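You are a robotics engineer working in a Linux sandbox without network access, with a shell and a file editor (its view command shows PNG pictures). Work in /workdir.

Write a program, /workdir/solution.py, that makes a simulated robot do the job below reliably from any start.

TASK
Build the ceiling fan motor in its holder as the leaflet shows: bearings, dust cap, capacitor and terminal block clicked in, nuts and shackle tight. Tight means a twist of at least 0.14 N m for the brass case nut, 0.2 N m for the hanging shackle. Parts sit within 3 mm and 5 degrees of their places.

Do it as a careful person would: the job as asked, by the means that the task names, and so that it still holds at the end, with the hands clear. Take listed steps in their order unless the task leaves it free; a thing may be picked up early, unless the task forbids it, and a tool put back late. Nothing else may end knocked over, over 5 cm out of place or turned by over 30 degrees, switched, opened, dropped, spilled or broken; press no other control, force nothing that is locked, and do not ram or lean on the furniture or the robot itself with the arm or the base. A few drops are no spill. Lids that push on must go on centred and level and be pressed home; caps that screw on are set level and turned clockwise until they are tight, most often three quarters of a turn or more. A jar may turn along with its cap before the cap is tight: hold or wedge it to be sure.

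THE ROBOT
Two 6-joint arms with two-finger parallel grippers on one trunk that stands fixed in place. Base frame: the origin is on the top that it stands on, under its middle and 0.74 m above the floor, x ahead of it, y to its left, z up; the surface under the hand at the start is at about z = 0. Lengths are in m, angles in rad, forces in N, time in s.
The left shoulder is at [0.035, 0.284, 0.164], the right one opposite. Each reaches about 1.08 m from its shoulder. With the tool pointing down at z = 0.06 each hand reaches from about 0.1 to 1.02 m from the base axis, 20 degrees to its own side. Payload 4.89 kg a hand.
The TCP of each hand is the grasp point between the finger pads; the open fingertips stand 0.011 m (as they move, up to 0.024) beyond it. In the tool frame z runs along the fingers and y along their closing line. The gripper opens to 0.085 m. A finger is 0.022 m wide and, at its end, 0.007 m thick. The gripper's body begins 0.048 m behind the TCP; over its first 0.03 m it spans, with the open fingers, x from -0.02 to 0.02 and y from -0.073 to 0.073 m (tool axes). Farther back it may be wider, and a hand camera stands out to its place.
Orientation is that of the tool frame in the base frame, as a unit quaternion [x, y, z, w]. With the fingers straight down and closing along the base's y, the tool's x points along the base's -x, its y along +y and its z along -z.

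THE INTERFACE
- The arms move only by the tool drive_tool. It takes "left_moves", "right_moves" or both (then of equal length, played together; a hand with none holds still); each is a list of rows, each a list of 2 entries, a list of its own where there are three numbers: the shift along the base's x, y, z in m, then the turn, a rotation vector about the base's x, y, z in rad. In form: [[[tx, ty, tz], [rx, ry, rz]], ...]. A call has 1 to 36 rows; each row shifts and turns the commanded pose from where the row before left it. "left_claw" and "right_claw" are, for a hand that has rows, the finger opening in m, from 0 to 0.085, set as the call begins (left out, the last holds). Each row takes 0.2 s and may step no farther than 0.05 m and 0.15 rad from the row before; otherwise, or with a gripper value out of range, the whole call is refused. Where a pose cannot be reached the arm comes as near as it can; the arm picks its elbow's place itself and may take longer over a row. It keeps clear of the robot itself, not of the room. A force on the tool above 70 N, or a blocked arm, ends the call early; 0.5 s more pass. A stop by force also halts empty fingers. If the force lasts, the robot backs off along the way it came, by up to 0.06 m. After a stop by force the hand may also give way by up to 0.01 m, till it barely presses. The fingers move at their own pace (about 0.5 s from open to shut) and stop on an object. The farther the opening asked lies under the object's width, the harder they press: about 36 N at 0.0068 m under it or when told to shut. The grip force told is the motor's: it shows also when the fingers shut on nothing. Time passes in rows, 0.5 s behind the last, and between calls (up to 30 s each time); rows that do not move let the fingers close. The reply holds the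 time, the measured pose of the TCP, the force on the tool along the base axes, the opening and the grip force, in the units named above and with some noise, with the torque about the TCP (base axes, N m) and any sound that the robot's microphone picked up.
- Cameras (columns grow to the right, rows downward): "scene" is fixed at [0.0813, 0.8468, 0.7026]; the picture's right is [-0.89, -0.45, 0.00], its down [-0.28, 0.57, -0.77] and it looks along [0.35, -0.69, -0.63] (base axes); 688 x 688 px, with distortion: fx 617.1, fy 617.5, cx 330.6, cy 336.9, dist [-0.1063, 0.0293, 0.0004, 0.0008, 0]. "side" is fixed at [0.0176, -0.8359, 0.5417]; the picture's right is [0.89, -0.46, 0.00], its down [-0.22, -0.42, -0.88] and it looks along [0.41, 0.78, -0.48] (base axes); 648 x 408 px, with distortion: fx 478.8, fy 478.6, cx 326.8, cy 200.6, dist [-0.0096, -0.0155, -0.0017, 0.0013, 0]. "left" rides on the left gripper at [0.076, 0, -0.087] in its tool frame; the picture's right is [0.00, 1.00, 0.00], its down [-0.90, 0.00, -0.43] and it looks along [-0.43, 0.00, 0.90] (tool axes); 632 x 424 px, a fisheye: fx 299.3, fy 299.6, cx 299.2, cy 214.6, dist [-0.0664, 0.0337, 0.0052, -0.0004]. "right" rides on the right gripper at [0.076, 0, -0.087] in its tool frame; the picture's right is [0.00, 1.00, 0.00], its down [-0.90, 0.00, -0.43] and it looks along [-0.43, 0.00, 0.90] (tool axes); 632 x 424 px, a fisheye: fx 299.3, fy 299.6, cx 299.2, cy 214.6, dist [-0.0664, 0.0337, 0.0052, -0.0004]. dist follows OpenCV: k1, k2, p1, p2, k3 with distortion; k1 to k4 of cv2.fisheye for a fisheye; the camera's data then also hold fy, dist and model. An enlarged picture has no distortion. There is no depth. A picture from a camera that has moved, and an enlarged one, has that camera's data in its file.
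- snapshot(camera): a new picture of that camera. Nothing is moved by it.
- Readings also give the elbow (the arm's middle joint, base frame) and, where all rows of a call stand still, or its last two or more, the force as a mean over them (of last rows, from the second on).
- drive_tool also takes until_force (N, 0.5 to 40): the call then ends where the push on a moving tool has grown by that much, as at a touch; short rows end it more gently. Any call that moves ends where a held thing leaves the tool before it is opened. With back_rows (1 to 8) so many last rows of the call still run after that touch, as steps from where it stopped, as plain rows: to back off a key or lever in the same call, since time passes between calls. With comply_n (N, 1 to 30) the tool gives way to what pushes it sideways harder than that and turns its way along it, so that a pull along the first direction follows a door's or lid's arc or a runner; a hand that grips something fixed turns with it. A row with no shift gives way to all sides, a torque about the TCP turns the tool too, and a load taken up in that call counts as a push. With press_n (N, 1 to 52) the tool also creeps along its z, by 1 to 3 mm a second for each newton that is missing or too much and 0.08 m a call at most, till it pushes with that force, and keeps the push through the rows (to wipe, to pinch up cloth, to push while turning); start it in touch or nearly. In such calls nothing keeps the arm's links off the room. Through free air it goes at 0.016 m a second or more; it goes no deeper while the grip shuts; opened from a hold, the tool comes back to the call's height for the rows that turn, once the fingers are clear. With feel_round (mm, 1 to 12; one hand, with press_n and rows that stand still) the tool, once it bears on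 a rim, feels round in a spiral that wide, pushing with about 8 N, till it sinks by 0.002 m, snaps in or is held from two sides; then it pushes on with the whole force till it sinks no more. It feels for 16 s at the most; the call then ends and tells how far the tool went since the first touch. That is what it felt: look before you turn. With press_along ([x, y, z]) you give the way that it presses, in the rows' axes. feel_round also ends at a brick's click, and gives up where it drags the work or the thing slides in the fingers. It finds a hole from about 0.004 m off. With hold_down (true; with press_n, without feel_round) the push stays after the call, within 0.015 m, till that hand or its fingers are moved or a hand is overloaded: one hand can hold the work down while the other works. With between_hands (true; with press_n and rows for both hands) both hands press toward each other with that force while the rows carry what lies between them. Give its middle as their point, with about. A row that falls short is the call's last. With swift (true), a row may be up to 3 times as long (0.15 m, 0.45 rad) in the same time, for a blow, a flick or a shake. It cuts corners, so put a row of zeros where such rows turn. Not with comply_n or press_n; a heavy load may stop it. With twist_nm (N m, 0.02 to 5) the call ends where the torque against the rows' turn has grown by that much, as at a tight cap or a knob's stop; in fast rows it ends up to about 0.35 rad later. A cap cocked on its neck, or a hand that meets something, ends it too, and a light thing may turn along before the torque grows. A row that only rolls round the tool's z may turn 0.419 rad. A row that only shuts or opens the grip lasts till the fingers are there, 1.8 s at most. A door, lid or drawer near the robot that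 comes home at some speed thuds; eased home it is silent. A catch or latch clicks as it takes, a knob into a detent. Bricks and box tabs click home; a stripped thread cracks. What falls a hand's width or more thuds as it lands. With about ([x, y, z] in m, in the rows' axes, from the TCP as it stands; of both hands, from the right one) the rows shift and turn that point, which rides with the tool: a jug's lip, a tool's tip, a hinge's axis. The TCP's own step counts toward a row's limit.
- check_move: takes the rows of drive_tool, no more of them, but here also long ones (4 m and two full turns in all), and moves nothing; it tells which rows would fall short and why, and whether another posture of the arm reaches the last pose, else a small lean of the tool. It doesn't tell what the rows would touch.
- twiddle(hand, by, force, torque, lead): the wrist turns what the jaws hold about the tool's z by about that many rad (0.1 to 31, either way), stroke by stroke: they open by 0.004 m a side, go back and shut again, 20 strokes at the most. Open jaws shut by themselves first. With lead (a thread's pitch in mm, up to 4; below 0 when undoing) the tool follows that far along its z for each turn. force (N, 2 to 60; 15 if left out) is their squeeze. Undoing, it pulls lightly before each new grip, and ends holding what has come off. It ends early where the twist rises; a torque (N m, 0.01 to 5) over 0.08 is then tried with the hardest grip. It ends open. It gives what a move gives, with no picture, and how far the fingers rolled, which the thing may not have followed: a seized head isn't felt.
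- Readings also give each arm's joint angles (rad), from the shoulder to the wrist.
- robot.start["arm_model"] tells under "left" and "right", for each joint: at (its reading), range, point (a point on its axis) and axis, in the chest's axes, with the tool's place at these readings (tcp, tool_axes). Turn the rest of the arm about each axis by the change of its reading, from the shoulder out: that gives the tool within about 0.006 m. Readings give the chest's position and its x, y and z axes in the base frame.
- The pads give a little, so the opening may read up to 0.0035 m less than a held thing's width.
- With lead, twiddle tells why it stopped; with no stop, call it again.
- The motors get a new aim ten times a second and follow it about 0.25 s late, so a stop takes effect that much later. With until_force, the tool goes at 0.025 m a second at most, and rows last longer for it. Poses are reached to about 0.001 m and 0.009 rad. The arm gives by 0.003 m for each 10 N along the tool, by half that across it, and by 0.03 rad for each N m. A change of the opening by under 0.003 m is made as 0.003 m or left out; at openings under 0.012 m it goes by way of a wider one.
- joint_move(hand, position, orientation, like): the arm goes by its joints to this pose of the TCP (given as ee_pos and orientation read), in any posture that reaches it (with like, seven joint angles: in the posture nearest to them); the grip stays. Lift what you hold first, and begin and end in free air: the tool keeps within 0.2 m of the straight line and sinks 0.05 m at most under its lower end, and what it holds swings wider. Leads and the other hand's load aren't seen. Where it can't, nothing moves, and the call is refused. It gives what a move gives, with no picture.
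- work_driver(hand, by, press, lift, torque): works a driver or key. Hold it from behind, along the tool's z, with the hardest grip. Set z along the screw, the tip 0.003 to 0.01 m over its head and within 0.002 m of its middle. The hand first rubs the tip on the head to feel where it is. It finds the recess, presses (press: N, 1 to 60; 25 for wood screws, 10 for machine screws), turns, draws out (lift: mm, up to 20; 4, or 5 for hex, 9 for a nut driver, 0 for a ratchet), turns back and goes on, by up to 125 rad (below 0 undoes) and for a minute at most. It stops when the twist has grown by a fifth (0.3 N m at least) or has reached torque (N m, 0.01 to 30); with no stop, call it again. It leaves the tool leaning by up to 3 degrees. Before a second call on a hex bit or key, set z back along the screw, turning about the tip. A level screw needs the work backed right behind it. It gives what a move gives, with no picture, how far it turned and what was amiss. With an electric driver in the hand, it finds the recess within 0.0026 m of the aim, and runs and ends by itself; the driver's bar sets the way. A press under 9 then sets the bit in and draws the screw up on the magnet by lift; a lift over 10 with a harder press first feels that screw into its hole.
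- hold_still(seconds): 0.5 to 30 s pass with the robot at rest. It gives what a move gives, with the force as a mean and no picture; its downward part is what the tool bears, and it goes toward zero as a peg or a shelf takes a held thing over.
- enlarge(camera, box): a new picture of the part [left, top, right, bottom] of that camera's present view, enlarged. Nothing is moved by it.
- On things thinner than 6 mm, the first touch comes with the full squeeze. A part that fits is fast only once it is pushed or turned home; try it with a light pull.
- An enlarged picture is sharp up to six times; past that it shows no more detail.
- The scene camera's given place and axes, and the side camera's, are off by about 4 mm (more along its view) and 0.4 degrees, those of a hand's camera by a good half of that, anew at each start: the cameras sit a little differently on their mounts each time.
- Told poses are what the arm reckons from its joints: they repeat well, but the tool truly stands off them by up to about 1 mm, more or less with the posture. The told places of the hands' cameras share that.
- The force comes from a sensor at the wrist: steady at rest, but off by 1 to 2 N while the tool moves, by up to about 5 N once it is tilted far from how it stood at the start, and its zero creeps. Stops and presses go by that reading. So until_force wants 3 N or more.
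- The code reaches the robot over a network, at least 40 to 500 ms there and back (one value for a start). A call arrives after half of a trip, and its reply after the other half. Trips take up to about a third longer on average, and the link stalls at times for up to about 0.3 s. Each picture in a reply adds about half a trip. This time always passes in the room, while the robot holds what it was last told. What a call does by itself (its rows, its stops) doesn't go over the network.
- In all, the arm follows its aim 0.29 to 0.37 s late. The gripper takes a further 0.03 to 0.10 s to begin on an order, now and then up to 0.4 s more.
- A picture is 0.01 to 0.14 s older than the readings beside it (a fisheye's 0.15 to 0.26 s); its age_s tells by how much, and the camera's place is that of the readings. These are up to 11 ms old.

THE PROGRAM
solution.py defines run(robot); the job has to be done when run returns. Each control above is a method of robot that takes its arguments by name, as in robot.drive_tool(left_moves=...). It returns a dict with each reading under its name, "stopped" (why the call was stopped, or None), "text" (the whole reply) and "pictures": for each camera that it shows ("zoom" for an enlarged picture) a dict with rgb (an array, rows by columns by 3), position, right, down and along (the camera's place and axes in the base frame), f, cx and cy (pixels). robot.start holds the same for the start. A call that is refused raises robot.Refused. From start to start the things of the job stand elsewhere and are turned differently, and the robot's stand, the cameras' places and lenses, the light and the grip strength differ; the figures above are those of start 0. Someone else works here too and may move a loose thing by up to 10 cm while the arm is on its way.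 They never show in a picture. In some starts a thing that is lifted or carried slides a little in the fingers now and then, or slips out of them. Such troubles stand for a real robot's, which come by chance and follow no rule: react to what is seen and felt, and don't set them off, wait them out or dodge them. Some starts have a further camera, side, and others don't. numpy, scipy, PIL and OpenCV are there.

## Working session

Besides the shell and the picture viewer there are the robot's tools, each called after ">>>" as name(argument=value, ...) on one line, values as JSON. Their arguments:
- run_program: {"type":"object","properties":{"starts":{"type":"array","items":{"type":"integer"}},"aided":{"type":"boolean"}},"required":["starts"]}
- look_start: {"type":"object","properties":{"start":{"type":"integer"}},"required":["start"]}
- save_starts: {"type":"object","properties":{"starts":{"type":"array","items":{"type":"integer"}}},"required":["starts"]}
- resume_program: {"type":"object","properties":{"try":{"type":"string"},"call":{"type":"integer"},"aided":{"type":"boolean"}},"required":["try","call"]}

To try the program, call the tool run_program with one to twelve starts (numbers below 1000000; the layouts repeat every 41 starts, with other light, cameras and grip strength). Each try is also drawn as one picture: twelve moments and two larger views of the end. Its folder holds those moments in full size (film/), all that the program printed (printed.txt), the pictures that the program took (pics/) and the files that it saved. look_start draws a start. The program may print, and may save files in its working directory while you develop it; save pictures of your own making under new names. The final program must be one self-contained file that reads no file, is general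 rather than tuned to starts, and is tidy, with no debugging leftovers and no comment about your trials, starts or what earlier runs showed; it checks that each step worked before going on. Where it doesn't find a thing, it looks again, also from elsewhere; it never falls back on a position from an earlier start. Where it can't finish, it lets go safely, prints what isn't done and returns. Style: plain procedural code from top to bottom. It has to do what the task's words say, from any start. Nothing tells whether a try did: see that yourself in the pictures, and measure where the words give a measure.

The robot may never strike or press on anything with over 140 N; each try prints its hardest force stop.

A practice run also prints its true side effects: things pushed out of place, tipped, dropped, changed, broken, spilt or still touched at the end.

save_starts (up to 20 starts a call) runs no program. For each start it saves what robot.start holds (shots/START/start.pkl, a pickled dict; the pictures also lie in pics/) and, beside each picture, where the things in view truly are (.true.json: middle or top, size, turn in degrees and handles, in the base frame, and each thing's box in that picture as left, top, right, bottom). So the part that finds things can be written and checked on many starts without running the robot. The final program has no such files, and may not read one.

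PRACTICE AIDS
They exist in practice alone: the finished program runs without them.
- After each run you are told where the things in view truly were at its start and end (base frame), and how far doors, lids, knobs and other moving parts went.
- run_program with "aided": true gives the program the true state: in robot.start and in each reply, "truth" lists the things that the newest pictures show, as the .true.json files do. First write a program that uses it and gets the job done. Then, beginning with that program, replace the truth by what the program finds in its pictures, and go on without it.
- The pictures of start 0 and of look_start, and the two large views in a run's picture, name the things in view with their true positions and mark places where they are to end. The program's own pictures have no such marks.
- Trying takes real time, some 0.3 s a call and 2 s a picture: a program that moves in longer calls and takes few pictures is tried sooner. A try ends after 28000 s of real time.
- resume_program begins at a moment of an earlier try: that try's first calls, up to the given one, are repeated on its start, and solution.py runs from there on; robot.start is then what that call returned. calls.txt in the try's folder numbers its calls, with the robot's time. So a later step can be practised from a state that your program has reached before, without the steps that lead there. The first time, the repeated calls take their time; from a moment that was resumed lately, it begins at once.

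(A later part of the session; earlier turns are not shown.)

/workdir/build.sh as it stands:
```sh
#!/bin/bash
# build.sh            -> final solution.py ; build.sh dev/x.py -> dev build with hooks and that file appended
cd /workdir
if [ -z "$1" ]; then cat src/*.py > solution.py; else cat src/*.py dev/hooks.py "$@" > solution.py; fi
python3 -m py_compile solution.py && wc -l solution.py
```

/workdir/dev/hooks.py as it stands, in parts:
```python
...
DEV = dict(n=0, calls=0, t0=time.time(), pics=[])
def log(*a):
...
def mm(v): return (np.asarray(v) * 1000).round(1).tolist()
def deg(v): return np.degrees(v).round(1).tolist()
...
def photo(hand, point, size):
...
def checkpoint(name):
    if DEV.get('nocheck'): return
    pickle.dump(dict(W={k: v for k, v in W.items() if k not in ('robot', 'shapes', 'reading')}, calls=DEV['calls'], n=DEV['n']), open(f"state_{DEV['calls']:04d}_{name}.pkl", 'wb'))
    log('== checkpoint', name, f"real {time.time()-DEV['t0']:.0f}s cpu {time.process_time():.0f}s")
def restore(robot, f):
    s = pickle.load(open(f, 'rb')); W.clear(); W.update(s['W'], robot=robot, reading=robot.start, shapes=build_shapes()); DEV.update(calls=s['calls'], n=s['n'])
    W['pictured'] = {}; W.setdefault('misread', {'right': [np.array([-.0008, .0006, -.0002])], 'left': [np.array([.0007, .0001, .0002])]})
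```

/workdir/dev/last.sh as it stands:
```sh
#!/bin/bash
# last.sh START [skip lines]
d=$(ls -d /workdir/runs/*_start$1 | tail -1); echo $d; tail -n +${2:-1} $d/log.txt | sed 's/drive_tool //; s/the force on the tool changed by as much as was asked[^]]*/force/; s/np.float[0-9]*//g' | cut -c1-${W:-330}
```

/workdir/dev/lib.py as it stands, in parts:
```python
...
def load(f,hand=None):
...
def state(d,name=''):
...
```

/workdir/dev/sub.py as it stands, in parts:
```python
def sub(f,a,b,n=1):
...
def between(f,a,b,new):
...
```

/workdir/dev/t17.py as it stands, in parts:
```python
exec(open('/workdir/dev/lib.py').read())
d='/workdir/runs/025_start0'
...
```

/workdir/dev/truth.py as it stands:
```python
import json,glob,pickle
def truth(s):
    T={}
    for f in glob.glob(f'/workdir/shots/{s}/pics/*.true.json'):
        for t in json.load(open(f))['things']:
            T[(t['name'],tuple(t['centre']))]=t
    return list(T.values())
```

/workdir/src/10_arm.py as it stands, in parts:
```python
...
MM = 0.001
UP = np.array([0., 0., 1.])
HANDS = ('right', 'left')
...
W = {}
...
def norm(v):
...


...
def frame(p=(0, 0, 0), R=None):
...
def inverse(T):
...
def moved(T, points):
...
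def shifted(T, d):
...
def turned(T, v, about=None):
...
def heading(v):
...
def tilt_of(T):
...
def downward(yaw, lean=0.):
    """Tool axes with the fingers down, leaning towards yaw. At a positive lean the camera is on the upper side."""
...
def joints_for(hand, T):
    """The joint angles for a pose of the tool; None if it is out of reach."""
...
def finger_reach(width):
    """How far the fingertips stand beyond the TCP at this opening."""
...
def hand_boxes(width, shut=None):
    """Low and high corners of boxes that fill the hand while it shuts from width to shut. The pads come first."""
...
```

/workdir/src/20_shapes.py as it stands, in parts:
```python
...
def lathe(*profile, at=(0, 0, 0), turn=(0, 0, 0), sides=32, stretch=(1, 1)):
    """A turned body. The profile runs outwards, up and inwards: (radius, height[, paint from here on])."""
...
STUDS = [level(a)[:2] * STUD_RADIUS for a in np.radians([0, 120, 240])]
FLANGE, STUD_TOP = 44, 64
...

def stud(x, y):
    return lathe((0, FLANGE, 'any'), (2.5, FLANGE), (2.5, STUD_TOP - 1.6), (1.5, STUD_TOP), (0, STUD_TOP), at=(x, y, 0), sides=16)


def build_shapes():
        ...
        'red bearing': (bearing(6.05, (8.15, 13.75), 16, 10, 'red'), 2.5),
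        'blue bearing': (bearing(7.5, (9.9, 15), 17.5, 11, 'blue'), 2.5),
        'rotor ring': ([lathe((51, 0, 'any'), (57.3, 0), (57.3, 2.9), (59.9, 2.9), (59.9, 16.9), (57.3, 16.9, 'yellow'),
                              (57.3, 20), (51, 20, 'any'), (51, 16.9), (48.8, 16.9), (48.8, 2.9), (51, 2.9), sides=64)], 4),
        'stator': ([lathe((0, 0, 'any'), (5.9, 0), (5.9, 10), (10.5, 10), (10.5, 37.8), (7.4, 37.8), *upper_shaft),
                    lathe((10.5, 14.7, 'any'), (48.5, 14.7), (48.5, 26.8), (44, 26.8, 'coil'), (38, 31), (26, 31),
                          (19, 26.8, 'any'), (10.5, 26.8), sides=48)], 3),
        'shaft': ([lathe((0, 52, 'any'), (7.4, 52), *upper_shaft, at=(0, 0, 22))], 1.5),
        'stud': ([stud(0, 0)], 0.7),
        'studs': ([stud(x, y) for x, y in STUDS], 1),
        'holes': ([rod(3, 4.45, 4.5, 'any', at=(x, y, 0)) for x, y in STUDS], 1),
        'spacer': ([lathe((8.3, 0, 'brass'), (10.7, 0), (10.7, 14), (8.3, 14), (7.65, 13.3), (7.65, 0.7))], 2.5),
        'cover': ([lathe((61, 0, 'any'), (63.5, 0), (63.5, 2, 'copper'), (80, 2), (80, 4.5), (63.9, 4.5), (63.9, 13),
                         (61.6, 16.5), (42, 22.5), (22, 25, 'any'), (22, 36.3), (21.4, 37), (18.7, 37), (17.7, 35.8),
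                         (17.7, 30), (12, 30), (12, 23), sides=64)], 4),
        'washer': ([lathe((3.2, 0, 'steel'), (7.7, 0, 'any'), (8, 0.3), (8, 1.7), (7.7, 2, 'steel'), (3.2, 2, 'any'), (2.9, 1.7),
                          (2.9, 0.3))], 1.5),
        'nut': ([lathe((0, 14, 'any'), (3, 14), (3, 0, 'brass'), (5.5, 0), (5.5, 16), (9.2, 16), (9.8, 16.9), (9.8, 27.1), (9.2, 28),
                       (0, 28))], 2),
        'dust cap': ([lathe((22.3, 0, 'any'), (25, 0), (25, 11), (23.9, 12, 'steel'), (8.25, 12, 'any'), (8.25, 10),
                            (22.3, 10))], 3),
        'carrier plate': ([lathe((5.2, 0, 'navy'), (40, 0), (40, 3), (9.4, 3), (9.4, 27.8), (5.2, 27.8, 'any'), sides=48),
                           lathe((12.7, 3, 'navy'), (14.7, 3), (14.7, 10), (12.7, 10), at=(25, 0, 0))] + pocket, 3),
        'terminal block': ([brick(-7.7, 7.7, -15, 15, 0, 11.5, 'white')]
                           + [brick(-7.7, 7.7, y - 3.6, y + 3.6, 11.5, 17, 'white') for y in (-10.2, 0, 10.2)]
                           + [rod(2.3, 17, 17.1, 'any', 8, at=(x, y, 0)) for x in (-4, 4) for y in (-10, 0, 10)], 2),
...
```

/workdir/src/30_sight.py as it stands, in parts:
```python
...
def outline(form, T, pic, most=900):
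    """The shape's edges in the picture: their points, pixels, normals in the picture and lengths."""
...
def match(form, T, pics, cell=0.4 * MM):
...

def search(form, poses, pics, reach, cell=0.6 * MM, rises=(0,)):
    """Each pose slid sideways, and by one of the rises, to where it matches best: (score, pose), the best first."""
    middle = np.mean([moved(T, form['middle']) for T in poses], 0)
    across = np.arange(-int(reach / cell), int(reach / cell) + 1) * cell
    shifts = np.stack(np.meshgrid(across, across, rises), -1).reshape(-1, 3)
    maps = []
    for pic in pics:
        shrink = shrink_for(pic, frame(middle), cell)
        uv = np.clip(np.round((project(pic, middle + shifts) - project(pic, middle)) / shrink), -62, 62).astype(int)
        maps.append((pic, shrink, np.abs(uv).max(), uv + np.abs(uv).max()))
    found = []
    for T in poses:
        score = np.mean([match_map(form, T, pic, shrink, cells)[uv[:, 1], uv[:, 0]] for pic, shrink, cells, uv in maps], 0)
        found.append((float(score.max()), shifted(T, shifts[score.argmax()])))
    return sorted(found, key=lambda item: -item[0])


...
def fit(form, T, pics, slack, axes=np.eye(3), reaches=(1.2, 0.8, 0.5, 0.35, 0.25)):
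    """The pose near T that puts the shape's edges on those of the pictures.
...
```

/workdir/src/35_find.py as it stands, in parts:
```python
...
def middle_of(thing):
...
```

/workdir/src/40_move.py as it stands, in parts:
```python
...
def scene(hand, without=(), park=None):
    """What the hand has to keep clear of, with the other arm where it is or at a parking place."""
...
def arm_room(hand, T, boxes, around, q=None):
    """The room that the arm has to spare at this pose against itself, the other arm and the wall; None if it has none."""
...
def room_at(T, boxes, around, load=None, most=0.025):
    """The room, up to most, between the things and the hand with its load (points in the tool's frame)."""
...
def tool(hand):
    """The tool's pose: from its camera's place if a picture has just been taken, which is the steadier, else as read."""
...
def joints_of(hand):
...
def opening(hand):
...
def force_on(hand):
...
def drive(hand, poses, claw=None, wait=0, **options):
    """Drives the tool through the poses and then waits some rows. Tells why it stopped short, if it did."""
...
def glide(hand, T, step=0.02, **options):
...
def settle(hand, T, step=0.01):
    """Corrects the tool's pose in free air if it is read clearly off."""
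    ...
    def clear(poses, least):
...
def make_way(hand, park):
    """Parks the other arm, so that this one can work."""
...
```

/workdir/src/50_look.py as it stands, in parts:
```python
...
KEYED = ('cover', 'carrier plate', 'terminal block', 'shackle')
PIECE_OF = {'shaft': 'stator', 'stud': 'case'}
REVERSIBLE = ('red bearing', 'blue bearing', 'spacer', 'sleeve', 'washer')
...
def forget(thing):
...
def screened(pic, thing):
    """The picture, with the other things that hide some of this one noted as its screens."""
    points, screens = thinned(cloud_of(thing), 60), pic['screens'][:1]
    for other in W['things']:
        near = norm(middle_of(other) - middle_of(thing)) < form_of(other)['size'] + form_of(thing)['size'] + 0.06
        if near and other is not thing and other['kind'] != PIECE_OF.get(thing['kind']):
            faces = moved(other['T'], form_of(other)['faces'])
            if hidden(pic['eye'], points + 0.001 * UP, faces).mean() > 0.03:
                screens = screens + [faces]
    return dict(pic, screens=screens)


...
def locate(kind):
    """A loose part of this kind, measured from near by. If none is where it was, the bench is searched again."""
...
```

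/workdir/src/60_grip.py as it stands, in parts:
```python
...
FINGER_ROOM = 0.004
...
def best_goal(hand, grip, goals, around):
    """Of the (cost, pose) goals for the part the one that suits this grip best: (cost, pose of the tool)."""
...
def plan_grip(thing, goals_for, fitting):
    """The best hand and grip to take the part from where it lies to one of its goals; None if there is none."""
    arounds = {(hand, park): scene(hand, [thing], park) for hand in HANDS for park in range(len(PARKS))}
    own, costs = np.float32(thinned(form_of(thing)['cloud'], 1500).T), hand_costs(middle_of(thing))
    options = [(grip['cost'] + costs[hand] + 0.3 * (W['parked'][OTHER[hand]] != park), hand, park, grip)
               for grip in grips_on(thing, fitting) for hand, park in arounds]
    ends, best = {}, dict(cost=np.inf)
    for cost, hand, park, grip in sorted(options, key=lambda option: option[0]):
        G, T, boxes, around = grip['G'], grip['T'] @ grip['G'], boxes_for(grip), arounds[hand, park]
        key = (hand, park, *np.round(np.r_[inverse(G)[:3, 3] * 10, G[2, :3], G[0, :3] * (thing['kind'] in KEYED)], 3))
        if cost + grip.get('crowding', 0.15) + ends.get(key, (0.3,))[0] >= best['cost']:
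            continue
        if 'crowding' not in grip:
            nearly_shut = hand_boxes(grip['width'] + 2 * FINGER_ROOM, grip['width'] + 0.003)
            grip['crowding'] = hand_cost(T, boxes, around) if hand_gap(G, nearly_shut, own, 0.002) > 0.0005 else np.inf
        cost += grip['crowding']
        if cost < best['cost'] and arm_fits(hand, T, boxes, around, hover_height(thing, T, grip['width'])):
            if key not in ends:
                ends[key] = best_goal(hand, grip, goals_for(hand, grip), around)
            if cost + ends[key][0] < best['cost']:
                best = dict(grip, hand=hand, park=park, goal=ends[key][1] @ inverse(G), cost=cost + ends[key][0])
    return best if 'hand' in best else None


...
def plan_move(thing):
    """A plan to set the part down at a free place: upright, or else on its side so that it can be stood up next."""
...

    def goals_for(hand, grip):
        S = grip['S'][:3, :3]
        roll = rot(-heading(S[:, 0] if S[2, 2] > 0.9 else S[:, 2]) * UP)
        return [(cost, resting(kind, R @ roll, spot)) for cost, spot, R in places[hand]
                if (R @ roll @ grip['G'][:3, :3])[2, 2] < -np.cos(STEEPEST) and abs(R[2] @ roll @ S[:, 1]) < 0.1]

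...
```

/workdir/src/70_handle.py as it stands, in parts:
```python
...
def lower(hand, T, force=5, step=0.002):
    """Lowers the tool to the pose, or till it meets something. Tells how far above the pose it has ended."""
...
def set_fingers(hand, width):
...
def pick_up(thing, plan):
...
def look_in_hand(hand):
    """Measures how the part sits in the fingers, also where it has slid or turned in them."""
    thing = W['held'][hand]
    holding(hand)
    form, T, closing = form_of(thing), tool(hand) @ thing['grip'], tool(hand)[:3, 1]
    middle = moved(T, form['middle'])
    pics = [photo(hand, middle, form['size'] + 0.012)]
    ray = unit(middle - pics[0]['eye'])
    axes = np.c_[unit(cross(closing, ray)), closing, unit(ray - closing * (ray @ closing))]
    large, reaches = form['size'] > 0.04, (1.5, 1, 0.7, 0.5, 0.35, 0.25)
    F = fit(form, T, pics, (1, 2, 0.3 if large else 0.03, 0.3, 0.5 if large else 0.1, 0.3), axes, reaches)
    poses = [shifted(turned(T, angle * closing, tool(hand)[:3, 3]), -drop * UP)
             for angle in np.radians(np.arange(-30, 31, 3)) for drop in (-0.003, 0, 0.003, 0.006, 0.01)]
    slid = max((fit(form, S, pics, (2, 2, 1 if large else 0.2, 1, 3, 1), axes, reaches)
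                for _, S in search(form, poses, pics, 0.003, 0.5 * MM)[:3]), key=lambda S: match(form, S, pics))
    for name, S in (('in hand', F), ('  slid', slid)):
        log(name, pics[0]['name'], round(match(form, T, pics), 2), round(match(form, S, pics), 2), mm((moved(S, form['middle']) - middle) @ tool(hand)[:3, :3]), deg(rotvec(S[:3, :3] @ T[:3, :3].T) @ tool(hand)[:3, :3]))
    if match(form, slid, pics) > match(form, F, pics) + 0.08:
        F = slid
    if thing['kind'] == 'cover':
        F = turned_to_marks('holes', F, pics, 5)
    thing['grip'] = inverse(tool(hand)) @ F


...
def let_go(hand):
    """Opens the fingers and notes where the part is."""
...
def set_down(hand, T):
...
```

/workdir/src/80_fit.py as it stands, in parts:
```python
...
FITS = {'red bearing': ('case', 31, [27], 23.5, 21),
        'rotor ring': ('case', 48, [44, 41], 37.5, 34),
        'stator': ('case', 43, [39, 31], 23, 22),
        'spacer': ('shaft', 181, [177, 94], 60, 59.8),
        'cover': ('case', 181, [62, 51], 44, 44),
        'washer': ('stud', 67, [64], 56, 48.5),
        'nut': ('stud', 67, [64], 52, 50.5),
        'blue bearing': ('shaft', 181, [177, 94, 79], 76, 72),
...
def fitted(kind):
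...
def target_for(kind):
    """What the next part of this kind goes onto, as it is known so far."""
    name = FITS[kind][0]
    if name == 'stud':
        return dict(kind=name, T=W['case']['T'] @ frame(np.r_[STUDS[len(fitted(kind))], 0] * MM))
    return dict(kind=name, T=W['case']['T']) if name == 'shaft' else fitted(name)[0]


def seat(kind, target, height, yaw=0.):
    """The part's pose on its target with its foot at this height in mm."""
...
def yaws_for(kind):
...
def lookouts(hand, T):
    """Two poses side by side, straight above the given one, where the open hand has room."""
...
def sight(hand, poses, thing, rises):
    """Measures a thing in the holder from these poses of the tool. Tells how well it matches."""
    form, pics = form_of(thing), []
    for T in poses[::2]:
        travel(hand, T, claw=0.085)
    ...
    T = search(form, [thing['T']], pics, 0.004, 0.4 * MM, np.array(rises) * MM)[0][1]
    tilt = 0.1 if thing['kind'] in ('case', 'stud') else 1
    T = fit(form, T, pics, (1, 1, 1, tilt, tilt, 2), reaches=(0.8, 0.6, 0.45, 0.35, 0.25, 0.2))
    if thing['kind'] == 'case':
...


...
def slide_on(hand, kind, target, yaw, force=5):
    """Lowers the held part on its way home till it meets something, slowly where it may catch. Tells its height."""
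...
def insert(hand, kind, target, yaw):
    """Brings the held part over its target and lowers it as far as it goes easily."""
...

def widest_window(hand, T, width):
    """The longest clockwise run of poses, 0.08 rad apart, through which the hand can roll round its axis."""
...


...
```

```bash
cd /workdir
python3 - <<'EOF'
import sys; sys.path.insert(0,'/workdir/dev')
from sub import *
sub('20_shapes.py',"""def stud(x, y):
    return lathe((0, FLANGE, 'any'), (2.5, FLANGE), (2.5, STUD_TOP - 1.6), (1.5, STUD_TOP), (0, STUD_TOP), at=(x, y, 0), sides=16)
""","""def stud(x, y, foot=FLANGE):
    return lathe((0, foot, 'any'), (2.5, foot), (2.5, STUD_TOP - 1.6), (1.5, STUD_TOP), (0, STUD_TOP), at=(x, y, 0), sides=16)


def washer(z):
    return lathe((3.2, 0, 'steel'), (7.7, 0, 'any'), (8, 0.3), (8, 1.7), (7.7, 2, 'steel'), (3.2, 2, 'any'), (2.9, 1.7), (2.9, 0.3),
                 at=(0, 0, z))
""")
sub('20_shapes.py',"""        'washer': ([lathe((3.2, 0, 'steel'), (7.7, 0, 'any'), (8, 0.3), (8, 1.7), (7.7, 2, 'steel'), (3.2, 2, 'any'), (2.9, 1.7),
                          (2.9, 0.3))], 1.5),
""","""        'washer': ([washer(0)], 1.5),
""")
sub('20_shapes.py',"""        'stud': ([stud(0, 0)], 0.7),
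""","""        'stud': ([stud(0, 0, 48.5)], 0.7),
        'stud in washer': ([stud(0, 0, 50.5), washer(48.5)], 0.7),
""")
sub('50_look.py',"PIECE_OF = {'shaft': 'stator', 'stud': 'case'}","PIECE_OF = {'shaft': ('stator',), 'stud': ('case',), 'stud in washer': ('case', 'washer')}")
sub('50_look.py',"other['kind'] != PIECE_OF.get(thing['kind'])","other['kind'] not in PIECE_OF.get(thing['kind'], ())")
sub('80_fit.py',"'nut': ('stud', 67, [64], 52, 50.5)","'nut': ('stud in washer', 67, [64], 55, 50.5)")
sub('80_fit.py',"    if name == 'stud':\n","    if name.startswith('stud'):\n")
sub('80_fit.py',"thing['kind'] in ('case', 'stud') else 1","thing['kind'] in ('case', 'stud', 'stud in washer') else 1")
sub('60_grip.py',"ends[key] = best_goal(hand, grip, goals_for(hand, grip), around)","ends[key] = best_goal(hand, grip, goals_for(hand, grip, around), around)")
sub('60_grip.py',"    def goals_for(hand, grip):\n","    def goals_for(hand, grip, around):\n")
between('80_fit.py',"def widest_window(",None,'''def window(hand, T, width, around):
    """How far the tool can roll round its axis from this pose: anticlockwise and clockwise."""
    boxes, ends = hand_boxes(width + 2 * FINGER_ROOM, width), []
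    for way in (-0.1, 0.1):
        angle = 0
        while True:
            P = turned(T, (angle + way) * T[:3, 2])
            if abs(angle) > 6 or arm_room(hand, P, boxes, around) is None or room_at(P, boxes, around, most=0.005) < 0.003:
                break
            angle += way
        ends.append(abs(angle))
    return ends


def roll(hand, angle, step, claw, sink=0., **options):
    """Sets the fingers, then rolls the tool clockwise while it sinks. Tells whether it was stopped."""
    T, shares = W['aim'][hand], np.linspace(0, 1, int(abs(angle) / step) + 2)
    return drive(hand, [T] * 2 + [shifted(turned(T, s * angle * T[:3, 2]), -s * sink * UP) for s in shares], claw, **options)
''')
sub('70_handle.py',"""    poses = [shifted(turned(T, angle * closing, tool(hand)[:3, 3]), -drop * UP)
             for angle in np.radians(np.arange(-30, 31, 3)) for drop in (-0.003, 0, 0.003, 0.006, 0.01)]
    slid = max((fit(form, S, pics, (2, 2, 1 if large else 0.2, 1, 3, 1), axes, reaches)
                for _, S in search(form, poses, pics, 0.003, 0.5 * MM)[:3]), key=lambda S: match(form, S, pics))
""","""    poses = [shifted(turned(T, angle * closing, middle), -drop * UP)
             for angle in np.radians(np.arange(-30, 31, 3)) for drop in (-0.003, 0, 0.003, 0.006, 0.01)]
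    slid = max((fit(form, S, pics, (2, 2, 1 if large else 0.2, 1, 3, 1), axes, reaches)
                for _, S in search(form, poses, pics, 0.003, 0.5 * MM)[:8]), key=lambda S: evidence(form, S, pics))
""")
sub('70_handle.py',"round(match(form, S, pics), 2), mm(","round(match(form, S, pics), 2), round(evidence(form, S, pics)), mm(")
sub('70_handle.py',"    if match(form, slid, pics) > match(form, F, pics) + 0.08:\n","    if match(form, slid, pics) > match(form, F, pics) + 0.1 and evidence(form, slid, pics) > 1.3 * evidence(form, F, pics):\n")
sub('30_sight.py','''def search(form, poses''','''def evidence(form, T, pics):
    """The match, beyond what chance gives, weighted by how much of the shape's outline it rests on."""
    return (match(form, T, pics) - 0.2) * sum(outline(form, T, pic, 9000)[3].sum() for pic in pics)


def search(form, poses''')
EOF
cat > src/90_job.py <<'EOF'


# ---------------------------------------------------------------- the job

PARTS = ['red bearing', 'rotor ring', 'stator', 'spacer', 'cover', 'washer', 'washer', 'washer', 'nut', 'nut', 'nut',
         'blue bearing', 'dust cap', 'carrier plate', 'terminal block', 'capacitor', 'sleeve', 'canopy', 'shackle']
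EOF
cat > dev/common.py <<'EOF'
def at(z, xy=(0, 0)): return W['case']['T'] @ frame(np.r_[xy, z] * MM)
def fetch(kind):
    for i in range(6):
      try:
        thing = locate(kind); thing['chosen'] = 2
        log('located', kind, DEV['n'] - 1, round(thing['score'], 2), mm(middle_of(thing)), deg(tilt_of(thing['T'])))
        target = target_for(kind)
        goals = [seat(kind, target, FITS[kind][3], yaw) for yaw in yaws_for(kind)]
        def goals_for(hand, grip, around):
            if kind in ('nut', 'shackle'):
                return [(3 / (0.1 + sum(window(hand, goal @ grip['G'], grip['width'], around))), goal) for goal in goals[::2]]
            return [(0, goal) for goal in goals]
        plan = plan_grip(thing, goals_for, True)
        fitting = plan is not None
        plan = plan or plan_move(thing); hand = plan['hand']
        log('plan', fitting, [plan[k] for k in ('hand', 'park', 'lean')], round(plan['cost'], 2), mm(plan['goal'][:3, 3]))
        if fitting:
            yaw = heading((inverse(target['T']) @ plan['goal'])[:3, 0])
            make_way(hand, plan['park'])
            sight(hand, lookouts(hand, seat(kind, target, FITS[kind][1], yaw) @ plan['G']), target, (-1, 0, 1))
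        pick_up(thing, plan)
        if fitting:
            DEV['fit'] = W['fit'] = hand, thing, target, yaw
            return W['fit']
        set_down(plan['hand'], plan['goal'])
      except Missing as e:
        log('MISSING', e); W['last_seen'] = middle_of(thing); forget(thing); W['held'].clear()
def press_top(hand, centre, width, force):
    R = W['aim'][hand][:3, :3]
    tip = np.array([-0.011 * np.sign(R[2, 0]) * (abs(R[2, 0]) > 0.08), 0, finger_reach(width)])
    T = frame(centre - R @ tip, R)
    glide(hand, shifted(T, 0.005 * UP), 0.005)
    set_fingers(hand, width)
    log('press touch', mm(lower(hand, shifted(T, -0.006 * UP), 4, 0.001) - 0.006))
    drive(hand, [], wait=10, press_n=force, press_along=[0, 0, -1]); log('pressed', mm(tool(hand)[:3, 3] - T[:3, 3]))
def done(hand, thing, target, yaw):
    kind = thing['kind']
    thing.update(T=seat(kind, target, FITS[kind][4], yaw), loose=False)
    poses = lookouts(hand, W['aim'][hand])
    glide(hand, poses[1], 0.012)
    sight(hand, poses, thing, np.arange(-2, 9))
    checkpoint(kind.split()[0])
def twist(hand): return round(W['reading'][hand + '_torque'][2], 3)
EOF
python3 - <<'EOF'
import sys; sys.path.insert(0,'/workdir/dev')
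from sub import *
sub('/workdir/dev/hooks.py',"calls=DEV['calls'], n=DEV['n']), open","calls=DEV['calls'], n=DEV['n'], clock=W['reading']['clock'], ee=W['reading']['right_ee_pos']), open")
sub('/workdir/dev/hooks.py',"def restore(robot, f):\n","""def restore(robot, f=None):
    if f is None:
        for f in sorted(glob.glob('/workdir/runs/*_start' + os.getcwd().split('_start')[-1] + '/state_*.pkl'))[::-1]:
            s = pickle.load(open(f, 'rb'))
            if abs(s.get('clock', -9) - robot.start['clock']) < 0.3 and norm(np.array(s['ee']) - robot.start['right_ee_pos']) < 0.002: break
        else: raise SystemExit('no checkpoint at clock %s' % robot.start['clock'])
""")
EOF
cat > dev/e9.py <<'EOF'
def run(robot):
    try:
        restore(robot, '/workdir/runs/025_start0/state_0272_washer.pkl')
        for w in fitted('washer'): w['T'][2, 3] = 0.0485
        hand, thing, target, yaw = fetch('nut')
        insert(hand, 'nut', target, yaw); checkpoint('nut_touch')
        back, ahead = window(hand, W['aim'][hand], 0.02, scene(hand)); span = back + ahead; log('window', back, ahead)
        total = 0; angle = ahead; z0 = W['aim'][hand][2, 3]
        for k in range(40):
            q = joints_of(hand)[5]
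            stopped = roll(hand, angle, 0.4 if total < 30 else 0.1, 0.016 if k else None, angle / 2 / np.pi * 0.8 * MM * (total < 20), twist_nm=0.06)
            total += joints_of(hand)[5] - q; log('total', round(total, 2), W['reading'][hand + '_grasp_force'])
            if stopped or opening(hand) < 0.018: break
            roll(hand, -span, 0.4, 0.028); angle = span
            if 27 < total < 32: checkpoint('nut_near')
        checkpoint('nut_snug')
        photo(hand, middle_of(target), 0.03)
        for k in range(14):
            roll(hand, 0.04, 0.1, None if k < 7 else 0, wait=2); log(k, joints_of(hand)[5], twist(hand), force_on(hand), W['reading'][hand + '_grasp_force'])
            if window(hand, W['aim'][hand], 0.02, scene(hand))[1] < 0.1: roll(hand, -1, 0.4, 0.028); set_fingers(hand, 0.016)
        set_fingers(hand, 0.028); log(twist(hand))
    except Exception:
        log(traceback.format_exc())
EOF
./build.sh dev/common.py dev/e9.py
```

```text
1830 solution.py
```

>>> resume_program(try="025_start0", call=272)

```text
start 0: the program ran to its end; ended at 984 s after 101 calls; force stops 0; side effects: none; picture: runs/026_start0/film.png
truly, at the start (base frame, m): bright rotor ring middle [0.621, 0.421, 0.01], turned 5.0 degrees; rewound stator middle [0.441, -0.148, 0.082], turned -69.0 degrees; brass spacer middle [0.227, -0.244, 0.007], turned -83.0 degrees; small copper-brown cover middle [0.44, 0.23, 0.019], turned -90.0 degrees; case washer middle [0.438, -0.259, 0.021], turned -90.0 degrees; case washer middle [0.438, -0.305, 0.021], turned -90.0 degrees; case washer middle [0.438, -0.351, 0.021], turned -90.0 degrees; blue carrier plate middle [0.204, 0.397, 0.014], turned -13.0 degrees; black rubber sleeve middle [0.301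, -0.342, 0.014], turned -51.0 degrees; copper-brown canopy middle [0.176, 0.147, 0.034], turned 104.0 degrees; red-sealed bearing middle [0.184, -0.294, 0.005], turned 33.0 degrees; brass case nut middle [0.214, 0.016, 0.01], turned 49.0 degrees; brass case nut middle [0.238, -0.057, 0.01], turned 30.0 degrees; brass case nut middle [0.23, -0.382, 0.01], turned 114.0 degrees; blue-sealed bearing middle [0.261, -0.148, 0.006], turned -2.0 degrees; steel dust cap middle [0.548, -0.386, 0.006], turned 168.0 degrees
truly, at the end (base frame, m): rewound stator middle [0.366, 0.03, 0.099], turned 18.0 degrees; brass spacer middle [0.366, 0.03, 0.067], turned -171.0 degrees; small copper-brown cover middle [0.366, 0.03, 0.063], turned -90.0 degrees; case washer middle [0.44, 0.03, 0.05], turned -179.0 degrees; case washer middle [0.33, 0.094, 0.05], turned -60.0 degrees; case washer middle [0.33, -0.034, 0.05], turned -127.0 degrees; blue carrier plate middle [0.204, 0.397, 0.014], turned -13.0 degrees; black rubber sleeve middle [0.301, -0.342, 0.014], turned -51.0 degrees; copper-brown canopy middle [0.176, 0.147, 0.034], turned 104.0 degrees; brass case nut middle [0.214, 0.016, 0.01], turned 49.0 degrees; brass case nut middle [0.238, -0.057, 0.01], turned 30.0 degrees; brass case nut middle [0.44, 0.03, 0.065], turned 174.0 degrees; blue-sealed bearing middle [0.261, -0.148, 0.006], turned -2.0 degrees; steel dust cap middle [0.548, -0.386, 0.006], turned 168.0 degrees; white can capacitor middle [0.239, 0.27, 0.013], turned 159.0 degrees; terminal block middle [0.531, -0.238, 0.009], turned 100.0 degrees
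```

```bash
cd /workdir && W=210 dev/last.sh 0
```

```text
/workdir/runs/026_start0
[276 700s] located nut 73 0.74 [230.0, -380.5, 9.8] 90.0
[276 700s] plan False ['right', 0, -30] 1.34 [365.0, -140.0, 0.0]
[279 711s] hover nut p075 0.69 0.71 search [0.0, -1.5, 0.0] fit [0.4, -1.3, 0.0] [0.2, 0.1, 0.2]
[281 717s] gripped [0.4, 0.6, 0.2] width 19.9 19.8 36.0 [-0.2 -0.8  2.8]
[285 729s] in hand p076 0.52 0.55 0 [-0.2, -0.0, -0.1] [0.1, -0.0, -0.1]
[285 729s]   slid p076 0.52 0.56 0 [2.1, -0.1, -4.3] [0.4, -3.5, -0.2]
[287 735s]    {'until_force': 3.5} -> ["stopped in row 7 (right hand): force] [353.8, -147.2, 34.5] F [-0.2, 0.4, 1.2] M [-0.02, 0.05, -0.03] w 0.0199
[287 735s] set down 0.5
[293 745s] located nut 77 0.74 [365.9, -139.7, 14.0] 0.0
[293 745s] plan True ['right', 0, 0] 2.73 [439.2, 30.1, 55.0]
[297 754s] sight stud in washer p079 0.72 [0.9, -0.3, 1.2] [0.0, -0.0, 0.0]
[299 763s] hover nut p081 0.78 0.76 search [0.5, -0.5, 0.0] fit [0.5, -0.3, -0.1] [-0.1, -0.1, -0.2]
[301 769s] gripped [0.3, 0.0, 0.3] width 19.9 19.8 35.7 [-0.3  0.1  0.5]
[304 779s] in hand p082 0.62 0.67 1 [-0.3, 0.0, -0.2] [0.1, 0.0, -0.0]
[304 779s]   slid p082 0.62 0.7 1 [-0.6, -0.1, 0.2] [-0.2, 0.6, 0.0]
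[305 782s] == checkpoint nut_above real 244s cpu 4s
[306 784s]    {'until_force': 5} -> ["stopped in row 8 (right hand): force] [439.5, 29.4, 100.7] F [-0.9, -0.1, -0.3] M [0.02, -0.05, 0.0] w 0.0199
[306 784s] slid to 60.0 [-0.9 -0.1 -0.3]
[306 784s] == checkpoint nut_touch real 247s cpu 4s
[306 784s] window 0.8999999999999999 0.6
[307 786s]    {'twist_nm': 0.06} -> [] [439.8, 29.4, 101.4] F [-0.8, 0.6, -0.1] M [-0.05, -0.13, -0.01] w 0.0199
[307 786s] total 0.6 36.2
[309 792s]    {'twist_nm': 0.06, 'right_claw': 0.016} -> [] [439.9, 29.0, 101.2] F [-3.8, -2.4, 0.8] M [0.03, -0.1, 0.01] w 0.0199
[309 792s] total 2.1 17.6
[311 798s]    {'twist_nm': 0.06, 'right_claw': 0.016} -> [] [440.0, 29.0, 101.0] F [0.3, -3.3, 0.5] M [0.03, -0.12, 0.04] w 0.0199
[311 798s] total 3.6 17.0
[313 804s]    {'twist_nm': 0.06, 'right_claw': 0.016} -> [] [440.0, 28.7, 100.8] F [0.2, -2.8, 0.6] M [-0.09, -0.12, 0.04] w 0.0195
[313 804s] total 5.11 19.9
[315 810s]    {'twist_nm': 0.06, 'right_claw': 0.016} -> [] [439.8, 29.1, 100.5] F [-0.1, 0.5, 0.1] M [-0.01, -0.07, -0.03] w 0.0191
[315 810s] total 6.6 17.6
[317 816s]    {'twist_nm': 0.06, 'right_claw': 0.016} -> [] [439.8, 28.9, 101.3] F [0.7, -2.7, 0.5] M [-0.03, -0.07, 0.02] w 0.0195
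[317 816s] total 8.11 21.5
[319 822s]    {'twist_nm': 0.06, 'right_claw': 0.016} -> [] [439.7, 29.2, 101.1] F [-0.4, 0.2, 0.3] M [-0.02, -0.07, 0.02] w 0.0195
[319 822s] total 9.6 17.2
[321 827s]    {'twist_nm': 0.06, 'right_claw': 0.016} -> [] [439.7, 29.1, 100.9] F [-0.1, 0.1, 0.2] M [0.0, -0.03, 0.04] w 0.0199
[321 827s] total 11.1 17.1
[323 833s]    {'twist_nm': 0.06, 'right_claw': 0.016} -> [] [440.0, 28.9, 100.7] F [-0.2, -0.1, 0.2] M [0.0, -0.03, 0.01] w 0.0199
[323 833s] total 12.6 17.4
[325 838s]    {'twist_nm': 0.06, 'right_claw': 0.016} -> [] [439.8, 28.9, 101.4] F [-0.4, 0.0, 0.3] M [0.01, -0.06, 0.02] w 0.0199
[325 838s] total 14.1 17.3
[327 844s]    {'twist_nm': 0.06, 'right_claw': 0.016} -> [] [439.9, 29.2, 101.0] F [-0.4, -0.2, 0.0] M [0.03, -0.05, 0.03] w 0.0195
[327 844s] total 15.6 17.7
[329 850s]    {'twist_nm': 0.06, 'right_claw': 0.016} -> [] [439.9, 29.2, 100.8] F [-2.8, -2.0, 0.9] M [0.02, -0.01, 0.01] w 0.0195
[329 850s] total 17.11 21.5
[331 855s]    {'twist_nm': 0.06, 'right_claw': 0.016} -> [] [440.1, 29.0, 101.4] F [0.6, -2.8, 0.3] M [-0.03, -0.04, 0.04] w 0.0191
[331 855s] total 18.61 20.5
[333 861s]    {'twist_nm': 0.06, 'right_claw': 0.016} -> [] [439.6, 29.6, 100.8] F [-0.6, 0.1, 0.1] M [-0.02, -0.09, 0.03] w 0.0195
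[333 861s] total 20.11 17.1
[335 866s]    {'twist_nm': 0.06, 'right_claw': 0.016} -> [] [439.7, 29.4, 100.4] F [-0.6, -0.4, 0.7] M [0.02, -0.09, 0.02] w 0.0199
[335 866s] total 21.62 17.1
[337 871s]    {'twist_nm': 0.06, 'right_claw': 0.016} -> [] [439.8, 29.2, 100.6] F [-0.4, -0.7, 0.3] M [0.07, -0.06, 0.02] w 0.0199
[337 871s] total 23.12 17.1
[339 876s]    {'twist_nm': 0.06, 'right_claw': 0.016} -> [] [439.7, 29.1, 100.5] F [-0.7, -0.3, 0.4] M [0.04, -0.15, 0.02] w 0.0199
[339 876s] total 24.63 17.0
[341 882s]    {'twist_nm': 0.06, 'right_claw': 0.016} -> [] [439.7, 29.1, 101.0] F [0.1, 0.1, 0.7] M [0.0, 0.0, 0.04] w 0.0199
[341 882s] total 26.13 20.7
[343 887s]    {'twist_nm': 0.06, 'right_claw': 0.016} -> [] [439.7, 29.1, 100.8] F [-0.5, -0.2, 0.2] M [0.03, -0.06, 0.01] w 0.0195
[343 887s] total 27.63 17.6
[344 890s] == checkpoint nut_near real 420s cpu 5s
[345 893s]    {'twist_nm': 0.06, 'right_claw': 0.016} -> [] [439.7, 29.1, 100.7] F [-0.2, 0.2, 0.4] M [-0.03, -0.05, 0.03] w 0.0191
[345 893s] total 29.13 16.9
[346 895s] == checkpoint nut_near real 431s cpu 5s
[347 898s]    {'twist_nm': 0.06, 'right_claw': 0.016} -> [] [439.9, 29.0, 100.5] F [-0.4, -0.3, 0.5] M [0.03, -0.08, 0.0] w 0.0195
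[347 898s] total 30.63 18.0
[348 901s] == checkpoint nut_near real 445s cpu 5s
[349 907s]    {'twist_nm': 0.06, 'right_claw': 0.016} -> [] [439.9, 28.9, 100.5] F [-0.2, -0.1, 0.4] M [0.03, -0.05, 0.0] w 0.0195
[349 907s] total 32.12 21.4
[351 914s]    {'twist_nm': 0.06, 'right_claw': 0.016} -> [] [439.8, 29.0, 100.9] F [-0.7, 0.1, 0.1] M [0.02, -0.04, -0.01] w 0.0199
[351 914s] total 33.62 20.7
[353 928s]    {'twist_nm': 0.06, 'right_claw': 0.016} -> [] [439.9, 29.4, 102.0] F [-0.9, -0.5, 3.2] M [-0.01, -0.08, 0.04] w 0.0183
[353 928s] total 35.12 20.0
[355 941s]    {'twist_nm': 0.06, 'right_claw': 0.016} -> [] [440.7, 29.9, 103.0] F [0.0, -1.5, 5.2] M [-0.01, 0.0, 0.03] w 0.016
[355 941s] total 36.62 0.4
[355 941s] == checkpoint nut_snug real 565s cpu 5s
[357 944s] 0 -1.342 0.03 [-0.8 -1.2  5.1] 0.2
[360 956s] 1 -2.302 0.01 [-1.  -0.6  5.1] 0.3
[361 958s] 2 -2.264 0.01 [0.6 0.2 4.7] 0.1
[362 960s] 3 -2.224 0.03 [-0.5 -0.2  5.3] 0.1
[363 962s] 4 -2.183 0.02 [-1.5 -0.8  5.3] 0.3
[364 965s] 5 -2.143 0.02 [1.2 0.5 4.8] 0.1
[365 967s] 6 -2.1 0.0 [0.6 1.1 4.3] 0.2
[366 968s]    {'right_claw': 0.0} -> ['stopped in row 2 (right hand): the held thing left the tool; the commanded pose is now the measured one'] [440.5, 30.0, 102.9] F [-0.7, -0.3, 1.3] M [0.07, -0.07, 0.01] w 
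[366 968s] 7 -2.1 0.01 [-0.7 -0.3  1.3] 28.5
[367 971s] 8 -2.061 0.01 [-0.4  0.3  0.8] 29.6
[368 973s] 9 -2.018 0.01 [-0.3  0.2  0.8] 28.8
[369 975s] 10 -1.983 0.01 [-0.2  0.3  0.9] 28.9
[370 977s] 11 -1.941 0.0 [0.1 0.2 0.9] 28.7
[371 980s] 12 -1.904 0.01 [-0.1  0.1  0.6] 28.8
[372 982s] 13 -1.859 0.02 [-0.5  0.   0.7] 28.9
[373 984s] 0.02
```

```bash
cd /workdir && cat > dev/t17.py <<'EOF'
exec(open('/workdir/dev/lib.py').read())
d='/workdir/runs/026_start0'
s=state(d,'nut_touch')
print(W['aim']['right'].round(3), joints_for('right',W['aim']['right']))
print([(t['kind'],mm(t['T'][:3,3]),deg(tilt_of(t['T']))) for t in W['things'] if not t.get('loose')])
for k in range(3):
  for hand in HANDS[:1]:
    around=scene(hand,park=0); boxes=hand_boxes(0.028,0.02)
    p=moved(W['case']['T'],np.r_[STUDS[k],0]*MM)
    for z in (0.092,0.096,0.101):
        line=''
        for a in range(0,360,6):
            P=frame(p+z*UP,downward(np.radians(a)))
            r=room_at(P,boxes,around); ar=arm_room(hand,P,boxes,around)
            line+=('J' if ar is None else str(min(9,int(max(r,0)*1000))) )
        print(k,hand[0],z,line)
print(hand_boxes(0.028,0.02).reshape(-1,6)*1000)
EOF
python3 dev/t17.py
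```

```text
[[ 0.866 -0.5   -0.001  0.44 ]
 [-0.5   -0.866 -0.004  0.03 ]
 [ 0.001  0.004 -1.     0.1  ]
 [ 0.     0.     0.     1.   ]] [ 0.64152147  0.35971433  1.80553383  2.16210659  1.57327156 -1.97615738]
[('case', [366.2, 30.2, 0.0], 0.0), ('holder', [365.6, 30.4, -0.0], 0.0), ('cover', [366.4, 31.3, 43.0], 0.6), ('stator', [365.6, 30.4, 21.0], 0.0), ('rotor ring', [365.6, 30.4, 34.0], 0.0), ('red bearing', [365.6, 30.4, 21.0], 0.0), ('tray', [434.9, -304.4, 0.0], 0.4), ('washer', [440.2, 29.7, 48.5], 0.3), ('washer', [330.4, 93.5, 48.5], 0.2), ('washer', [329.8, -33.7, 48.5], 0.1), ('spacer', [365.6, 30.4, 59.3], 0.0)]
0 r 0.092 87645JJJ4441000000024444565000000065544441000000024444565577
0 r 0.096 88755JJJ8881000000028888995000000069888881000000028888995578
0 r 0.101 99878JJJ9981000000029999997111111279999981000000029999997799
1 r 0.092 4100000JJJ34444544677754455444410000000234444550000000655444
1 r 0.096 7100000JJJ78888844677764589887710000000278888950000000699887
1 r 0.101 7100000JJJ89999966899986699999710000000289999961111112799999
2 r 0.092 55566JJJJ000005665555200000001555666446777644665555200000001
2 r 0.096 89999JJJJ000005999998200000001899999546787644899998200000001
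2 r 0.101 89999JJJJ111116999998200000001899999668999866999998200000001
[[ -11.           10.          -13.76270019   11.           21.
    24.15984564]
 [ -11.          -21.          -13.76270019   11.          -10.
    24.15984564]
 [  -8.           17.          -13.76270019    8.           28.
    18.15984564]
 [  -8.          -28.          -13.76270019    8.          -17.
    18.15984564]
 [ -14.           11.          -35.76270019   14.           50.
    -9.76270019]
 [ -14.          -50.          -35.76270019   14.          -11.
    -9.76270019]
 [ -21.          -69.8        -100.           21.           69.8
   -46.        ]
 [ -21.            2.          -50.           21.           34.
   -21.76270019]
 [ -21.          -34.          -50.           21.           -2.
   -21.76270019]
 [ -40.          -32.         -160.           40.           32.
   -98.        ]
 [ -26.          -41.         -160.           26.           41.
   -98.        ]
 [ -58.          -22.         -122.          -30.           22.
   -80.        ]
 [  62.          -17.         -116.          101.           17.
   -79.        ]
 [  38.           -8.         -128.           75.            8.
  -100.        ]]
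```

```bash
cd /workdir && cat >> dev/t17.py <<'EOF'
T=W['aim']['right']; around=scene('right',park=0)
print(window('right',T,0.02,around), W['parked'])
for a in np.arange(0,1.5,0.1):
    P=turned(T,a*T[:3,2]); print(round(a,1), arm_room('right',P,boxes,around), room_at(P,boxes,around,most=0.005), room_at(P,boxes,around))
EOF
python3 dev/t17.py | tail -17; sed -n 304,308p runs/026_start0/calls.txt | cut -c1-300
```

```text
  -100.        ]]
[0.8999999999999999, 0.6] {'right': None, 'left': 0}
0.0 0.09881188945330319 0.005 0.0110362675
0.1 0.09881188945330319 0.005 0.01328431
0.2 0.09881188945330319 0.005 0.012893729
0.3 0.09881188945330319 0.005 0.012433134
0.4 0.09881188945330319 0.005 0.0123404665
0.5 0.09881188945330319 0.005 0.01054834
0.6 0.09881188945330319 0.005 0.0040330905
0.7 0.09881188945330319 -0.002 -0.002
0.8 0.09881188945330319 -0.002 -0.002
0.9 0.09881188945330319 -0.002 -0.002
1.0 0.09881188945330319 -0.002 -0.002
1.1 0.09881188945330319 -0.002 -0.002
1.2 0.09881188945330319 -0.002 -0.002
1.3 0.09881188945330319 -0.002 -0.002
1.4 0.09881188945330319 -0.002 -0.002
304 779.0 s enlarge
305 781.8 s drive_tool
306 784.4 s drive_tool
307 786.4 s drive_tool
308 789.0 s drive_tool
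```

```bash
cd /workdir && cat > dev/e9.py <<'EOF'
def run(robot):
    try:
        restore(robot)
        hand, thing, target, yaw = W['fit']
        log('again', slide_on(hand, 'nut', target, yaw))
        let_go(hand)
        T = frame(moved(target['T'], 0.093 * UP), downward(heading(W['aim'][hand][:3, 0])))
        glide(hand, T, 0.002, until_force=6); settle(hand, T)
        back, ahead = window(hand, T, 0.02, scene(hand)); span = back + ahead; log('window', back, ahead)
        total = 0; angle = ahead
        for k in range(40):
            q = joints_of(hand)[5]
            stopped = roll(hand, angle, 0.4 if total < 30 else 0.1, 0.016, twist_nm=0.06)
            total += joints_of(hand)[5] - q; log('total', round(total, 2), W['reading'][hand + '_grasp_force'])
            if stopped or opening(hand) < 0.018: break
            roll(hand, -span, 0.4, 0.028); angle = span
            if 27 < total: checkpoint('nut_near')
        checkpoint('nut_snug')
        photo(hand, middle_of(target), 0.03)
        for k in range(14):
            if window(hand, W['aim'][hand], 0.02, scene(hand))[1] < 0.1: roll(hand, -1, 0.4, 0.028); set_fingers(hand, 0.016)
            roll(hand, 0.04, 0.1, None if k < 7 else 0, wait=2); log(k, joints_of(hand)[5], twist(hand), force_on(hand), W['reading'][hand + '_grasp_force'])
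        set_fingers(hand, 0.028); log(twist(hand))
    except Exception:
        log(traceback.format_exc())
EOF
./build.sh dev/common.py dev/e9.py
```

```text
1832 solution.py
```

>>> resume_program(try="026_start0", call=306)

```text
start 0: the program ran to its end; ended at 1048 s after 128 calls; force stops 0; side effects: none; picture: runs/027_start0/film.png
truly, at the start (base frame, m): bright rotor ring middle [0.621, 0.421, 0.01], turned 5.0 degrees; rewound stator middle [0.441, -0.148, 0.082], turned -69.0 degrees; brass spacer middle [0.227, -0.244, 0.007], turned -83.0 degrees; small copper-brown cover middle [0.44, 0.23, 0.019], turned -90.0 degrees; case washer middle [0.438, -0.259, 0.021], turned -90.0 degrees; case washer middle [0.438, -0.305, 0.021], turned -90.0 degrees; case washer middle [0.438, -0.351, 0.021], turned -90.0 degrees; blue carrier plate middle [0.204, 0.397, 0.014], turned -13.0 degrees; black rubber sleeve middle [0.301, -0.342, 0.014], turned -51.0 degrees; copper-brown canopy middle [0.176, 0.147, 0.034], turned 104.0 degrees; red-sealed bearing middle [0.184, -0.294, 0.005], turned 33.0 degrees; brass case nut middle [0.214, 0.016, 0.01], turned 49.0 degrees; brass case nut middle [0.238, -0.057, 0.01], turned 30.0 degrees; brass case nut middle [0.23, -0.382, 0.01], turned 114.0 degrees; blue-sealed bearing middle [0.261, -0.148, 0.006], turned -2.0 degrees; steel dust cap middle [0.548, -0.386, 0.006], turned 168.0 degrees
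truly, at the end (base frame, m): rewound stator middle [0.365, 0.03, 0.099], turned 19.0 degrees; brass spacer middle [0.365, 0.031, 0.067], turned -170.0 degrees; small copper-brown cover middle [0.365, 0.031, 0.063], turned -89.0 degrees; case washer middle [0.438, 0.032, 0.05], turned -177.0 degrees; case washer middle [0.327, 0.093, 0.05], turned -58.0 degrees; case washer middle [0.33, -0.034, 0.05], turned -126.0 degrees; blue carrier plate middle [0.204, 0.397, 0.014], turned -13.0 degrees; black rubber sleeve middle [0.301, -0.342, 0.014], turned -51.0 degrees; copper-brown canopy middle [0.176, 0.147, 0.034], turned 104.0 degrees; brass case nut middle [0.214, 0.016, 0.01], turned 49.0 degrees; brass case nut middle [0.238, -0.057, 0.01], turned 30.0 degrees; brass case nut middle [0.438, 0.032, 0.07], turned 6.0 degrees; blue-sealed bearing middle [0.261, -0.148, 0.006], turned -2.0 degrees; steel dust cap middle [0.548, -0.386, 0.006], turned 168.0 degrees; white can capacitor middle [0.239, 0.27, 0.013], turned 159.0 degrees; terminal block middle [0.531, -0.238, 0.009], turned 100.0 degrees
```

```bash
cd /workdir && W=250 dev/last.sh 0 | (head -8; tail -32)
```

```text
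/workdir/runs/027_start0
[307 787s]    {'until_force': 5} -> ["stopped in row 7 (right hand): force] [439.5, 29.6, 95.3] F [-3.8, -1.9, 1.3] M [0.02, -0.1, 0.0] w 0.0199
[307 787s] again 54.58241522575471
[310 792s] window 0 0
[311 794s]    {'twist_nm': 0.06, 'right_claw': 0.016} -> [] [440.2, 28.6, 94.3] F [0.8, -2.3, 0.6] M [-0.03, -0.11, 0.03] w 0.0199
[311 794s] total 0.0 17.5
[313 798s]    {'twist_nm': 0.06, 'right_claw': 0.016} -> [] [440.2, 28.6, 94.4] F [-0.4, 0.3, 0.2] M [-0.02, -0.05, 0.0] w 0.0199
[313 798s] total 0.0 17.0
[375 922s]    {'twist_nm': 0.06, 'right_claw': 0.016} -> [] [439.9, 28.6, 94.3] F [-0.1, 0.4, 0.3] M [-0.03, -0.03, 0.02] w 0.0199
[375 922s] total 0.01 17.2
[377 926s]    {'twist_nm': 0.06, 'right_claw': 0.016} -> [] [439.9, 28.6, 94.3] F [0.1, 0.3, 0.3] M [0.0, -0.01, 0.02] w 0.0199
[377 926s] total 0.01 17.2
[379 930s]    {'twist_nm': 0.06, 'right_claw': 0.016} -> [] [439.8, 28.5, 94.6] F [0.1, 0.3, 0.5] M [-0.02, 0.01, 0.01] w 0.0199
[379 930s] total 0.01 21.4
[381 934s]    {'twist_nm': 0.06, 'right_claw': 0.016} -> [] [439.7, 28.5, 94.7] F [0.1, 0.3, 0.6] M [-0.03, 0.0, 0.01] w 0.0199
[381 934s] total 0.01 16.9
[383 938s]    {'twist_nm': 0.06, 'right_claw': 0.016} -> [] [439.8, 28.5, 94.7] F [0.0, 0.3, 0.6] M [-0.02, -0.02, 0.0] w 0.0199
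[383 938s] total 0.01 16.6
[385 942s]    {'twist_nm': 0.06, 'right_claw': 0.016} -> [] [439.7, 28.4, 94.8] F [-0.1, 0.2, 0.6] M [0.0, -0.04, 0.01] w 0.0199
[385 942s] total 0.01 20.8
[387 946s]    {'twist_nm': 0.06, 'right_claw': 0.016} -> [] [439.7, 28.4, 94.8] F [0.0, 0.1, 0.6] M [0.01, -0.01, 0.01] w 0.0199
[387 946s] total 0.01 17.0
[389 950s]    {'twist_nm': 0.06, 'right_claw': 0.016} -> [] [439.7, 28.4, 94.9] F [-0.1, 0.1, 0.5] M [0.0, 0.0, 0.03] w 0.0199
[389 950s] total 0.01 17.0
[390 952s] == checkpoint nut_snug real 405s cpu 1s
[394 959s] 0 -2.943 0.03 [0.1 0.1 0.7] 17.3
[397 966s] 1 -3.021 0.02 [-0.5 -0.7  3.5] 17.6
[400 972s] 2 -3.023 0.02 [-0.2 -0.4  0.7] 17.7
[403 978s] 3 -3.023 0.03 [ 0.6 -3.   0.9] 21.2
[406 984s] 4 -3.021 0.02 [ 1.5 -6.2  3.3] 17.0
[409 990s] 5 -3.023 0.02 [ 1.9 -6.1  1.2] 17.5
[412 997s] 6 -3.023 0.04 [ 4.8 -3.9  1. ] 17.3
[415 1004s] 7 -3.026 0.04 [ 4.1 -1.6  0.5] 35.4
[418 1011s] 8 -3.019 0.03 [ 3.7 -1.3  0.8] 36.1
[421 1017s] 9 -3.023 0.03 [ 3.6 -1.7  0.7] 36.1
[424 1024s] 10 -3.026 0.03 [ 3.5 -1.4  1.2] 35.9
[427 1031s] 11 -3.023 0.02 [ 3.6 -1.7  0.8] 35.8
[430 1038s] 12 -3.023 0.04 [ 3.3 -1.1  0.8] 35.8
[433 1045s] 13 -3.025 0.04 [ 3.8 -1.5  0.8] 35.2
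[434 1048s] 0.0
```

```bash
cd /workdir && sed -i 's/scene(hand))/scene(hand, [thing]))/g' dev/e9.py && sed -i 's/        total = 0; angle = ahead/        total = 0; angle = ahead; assert span > 1/' dev/e9.py && ./build.sh dev/common.py dev/e9.py
```

```text
1832 solution.py
```

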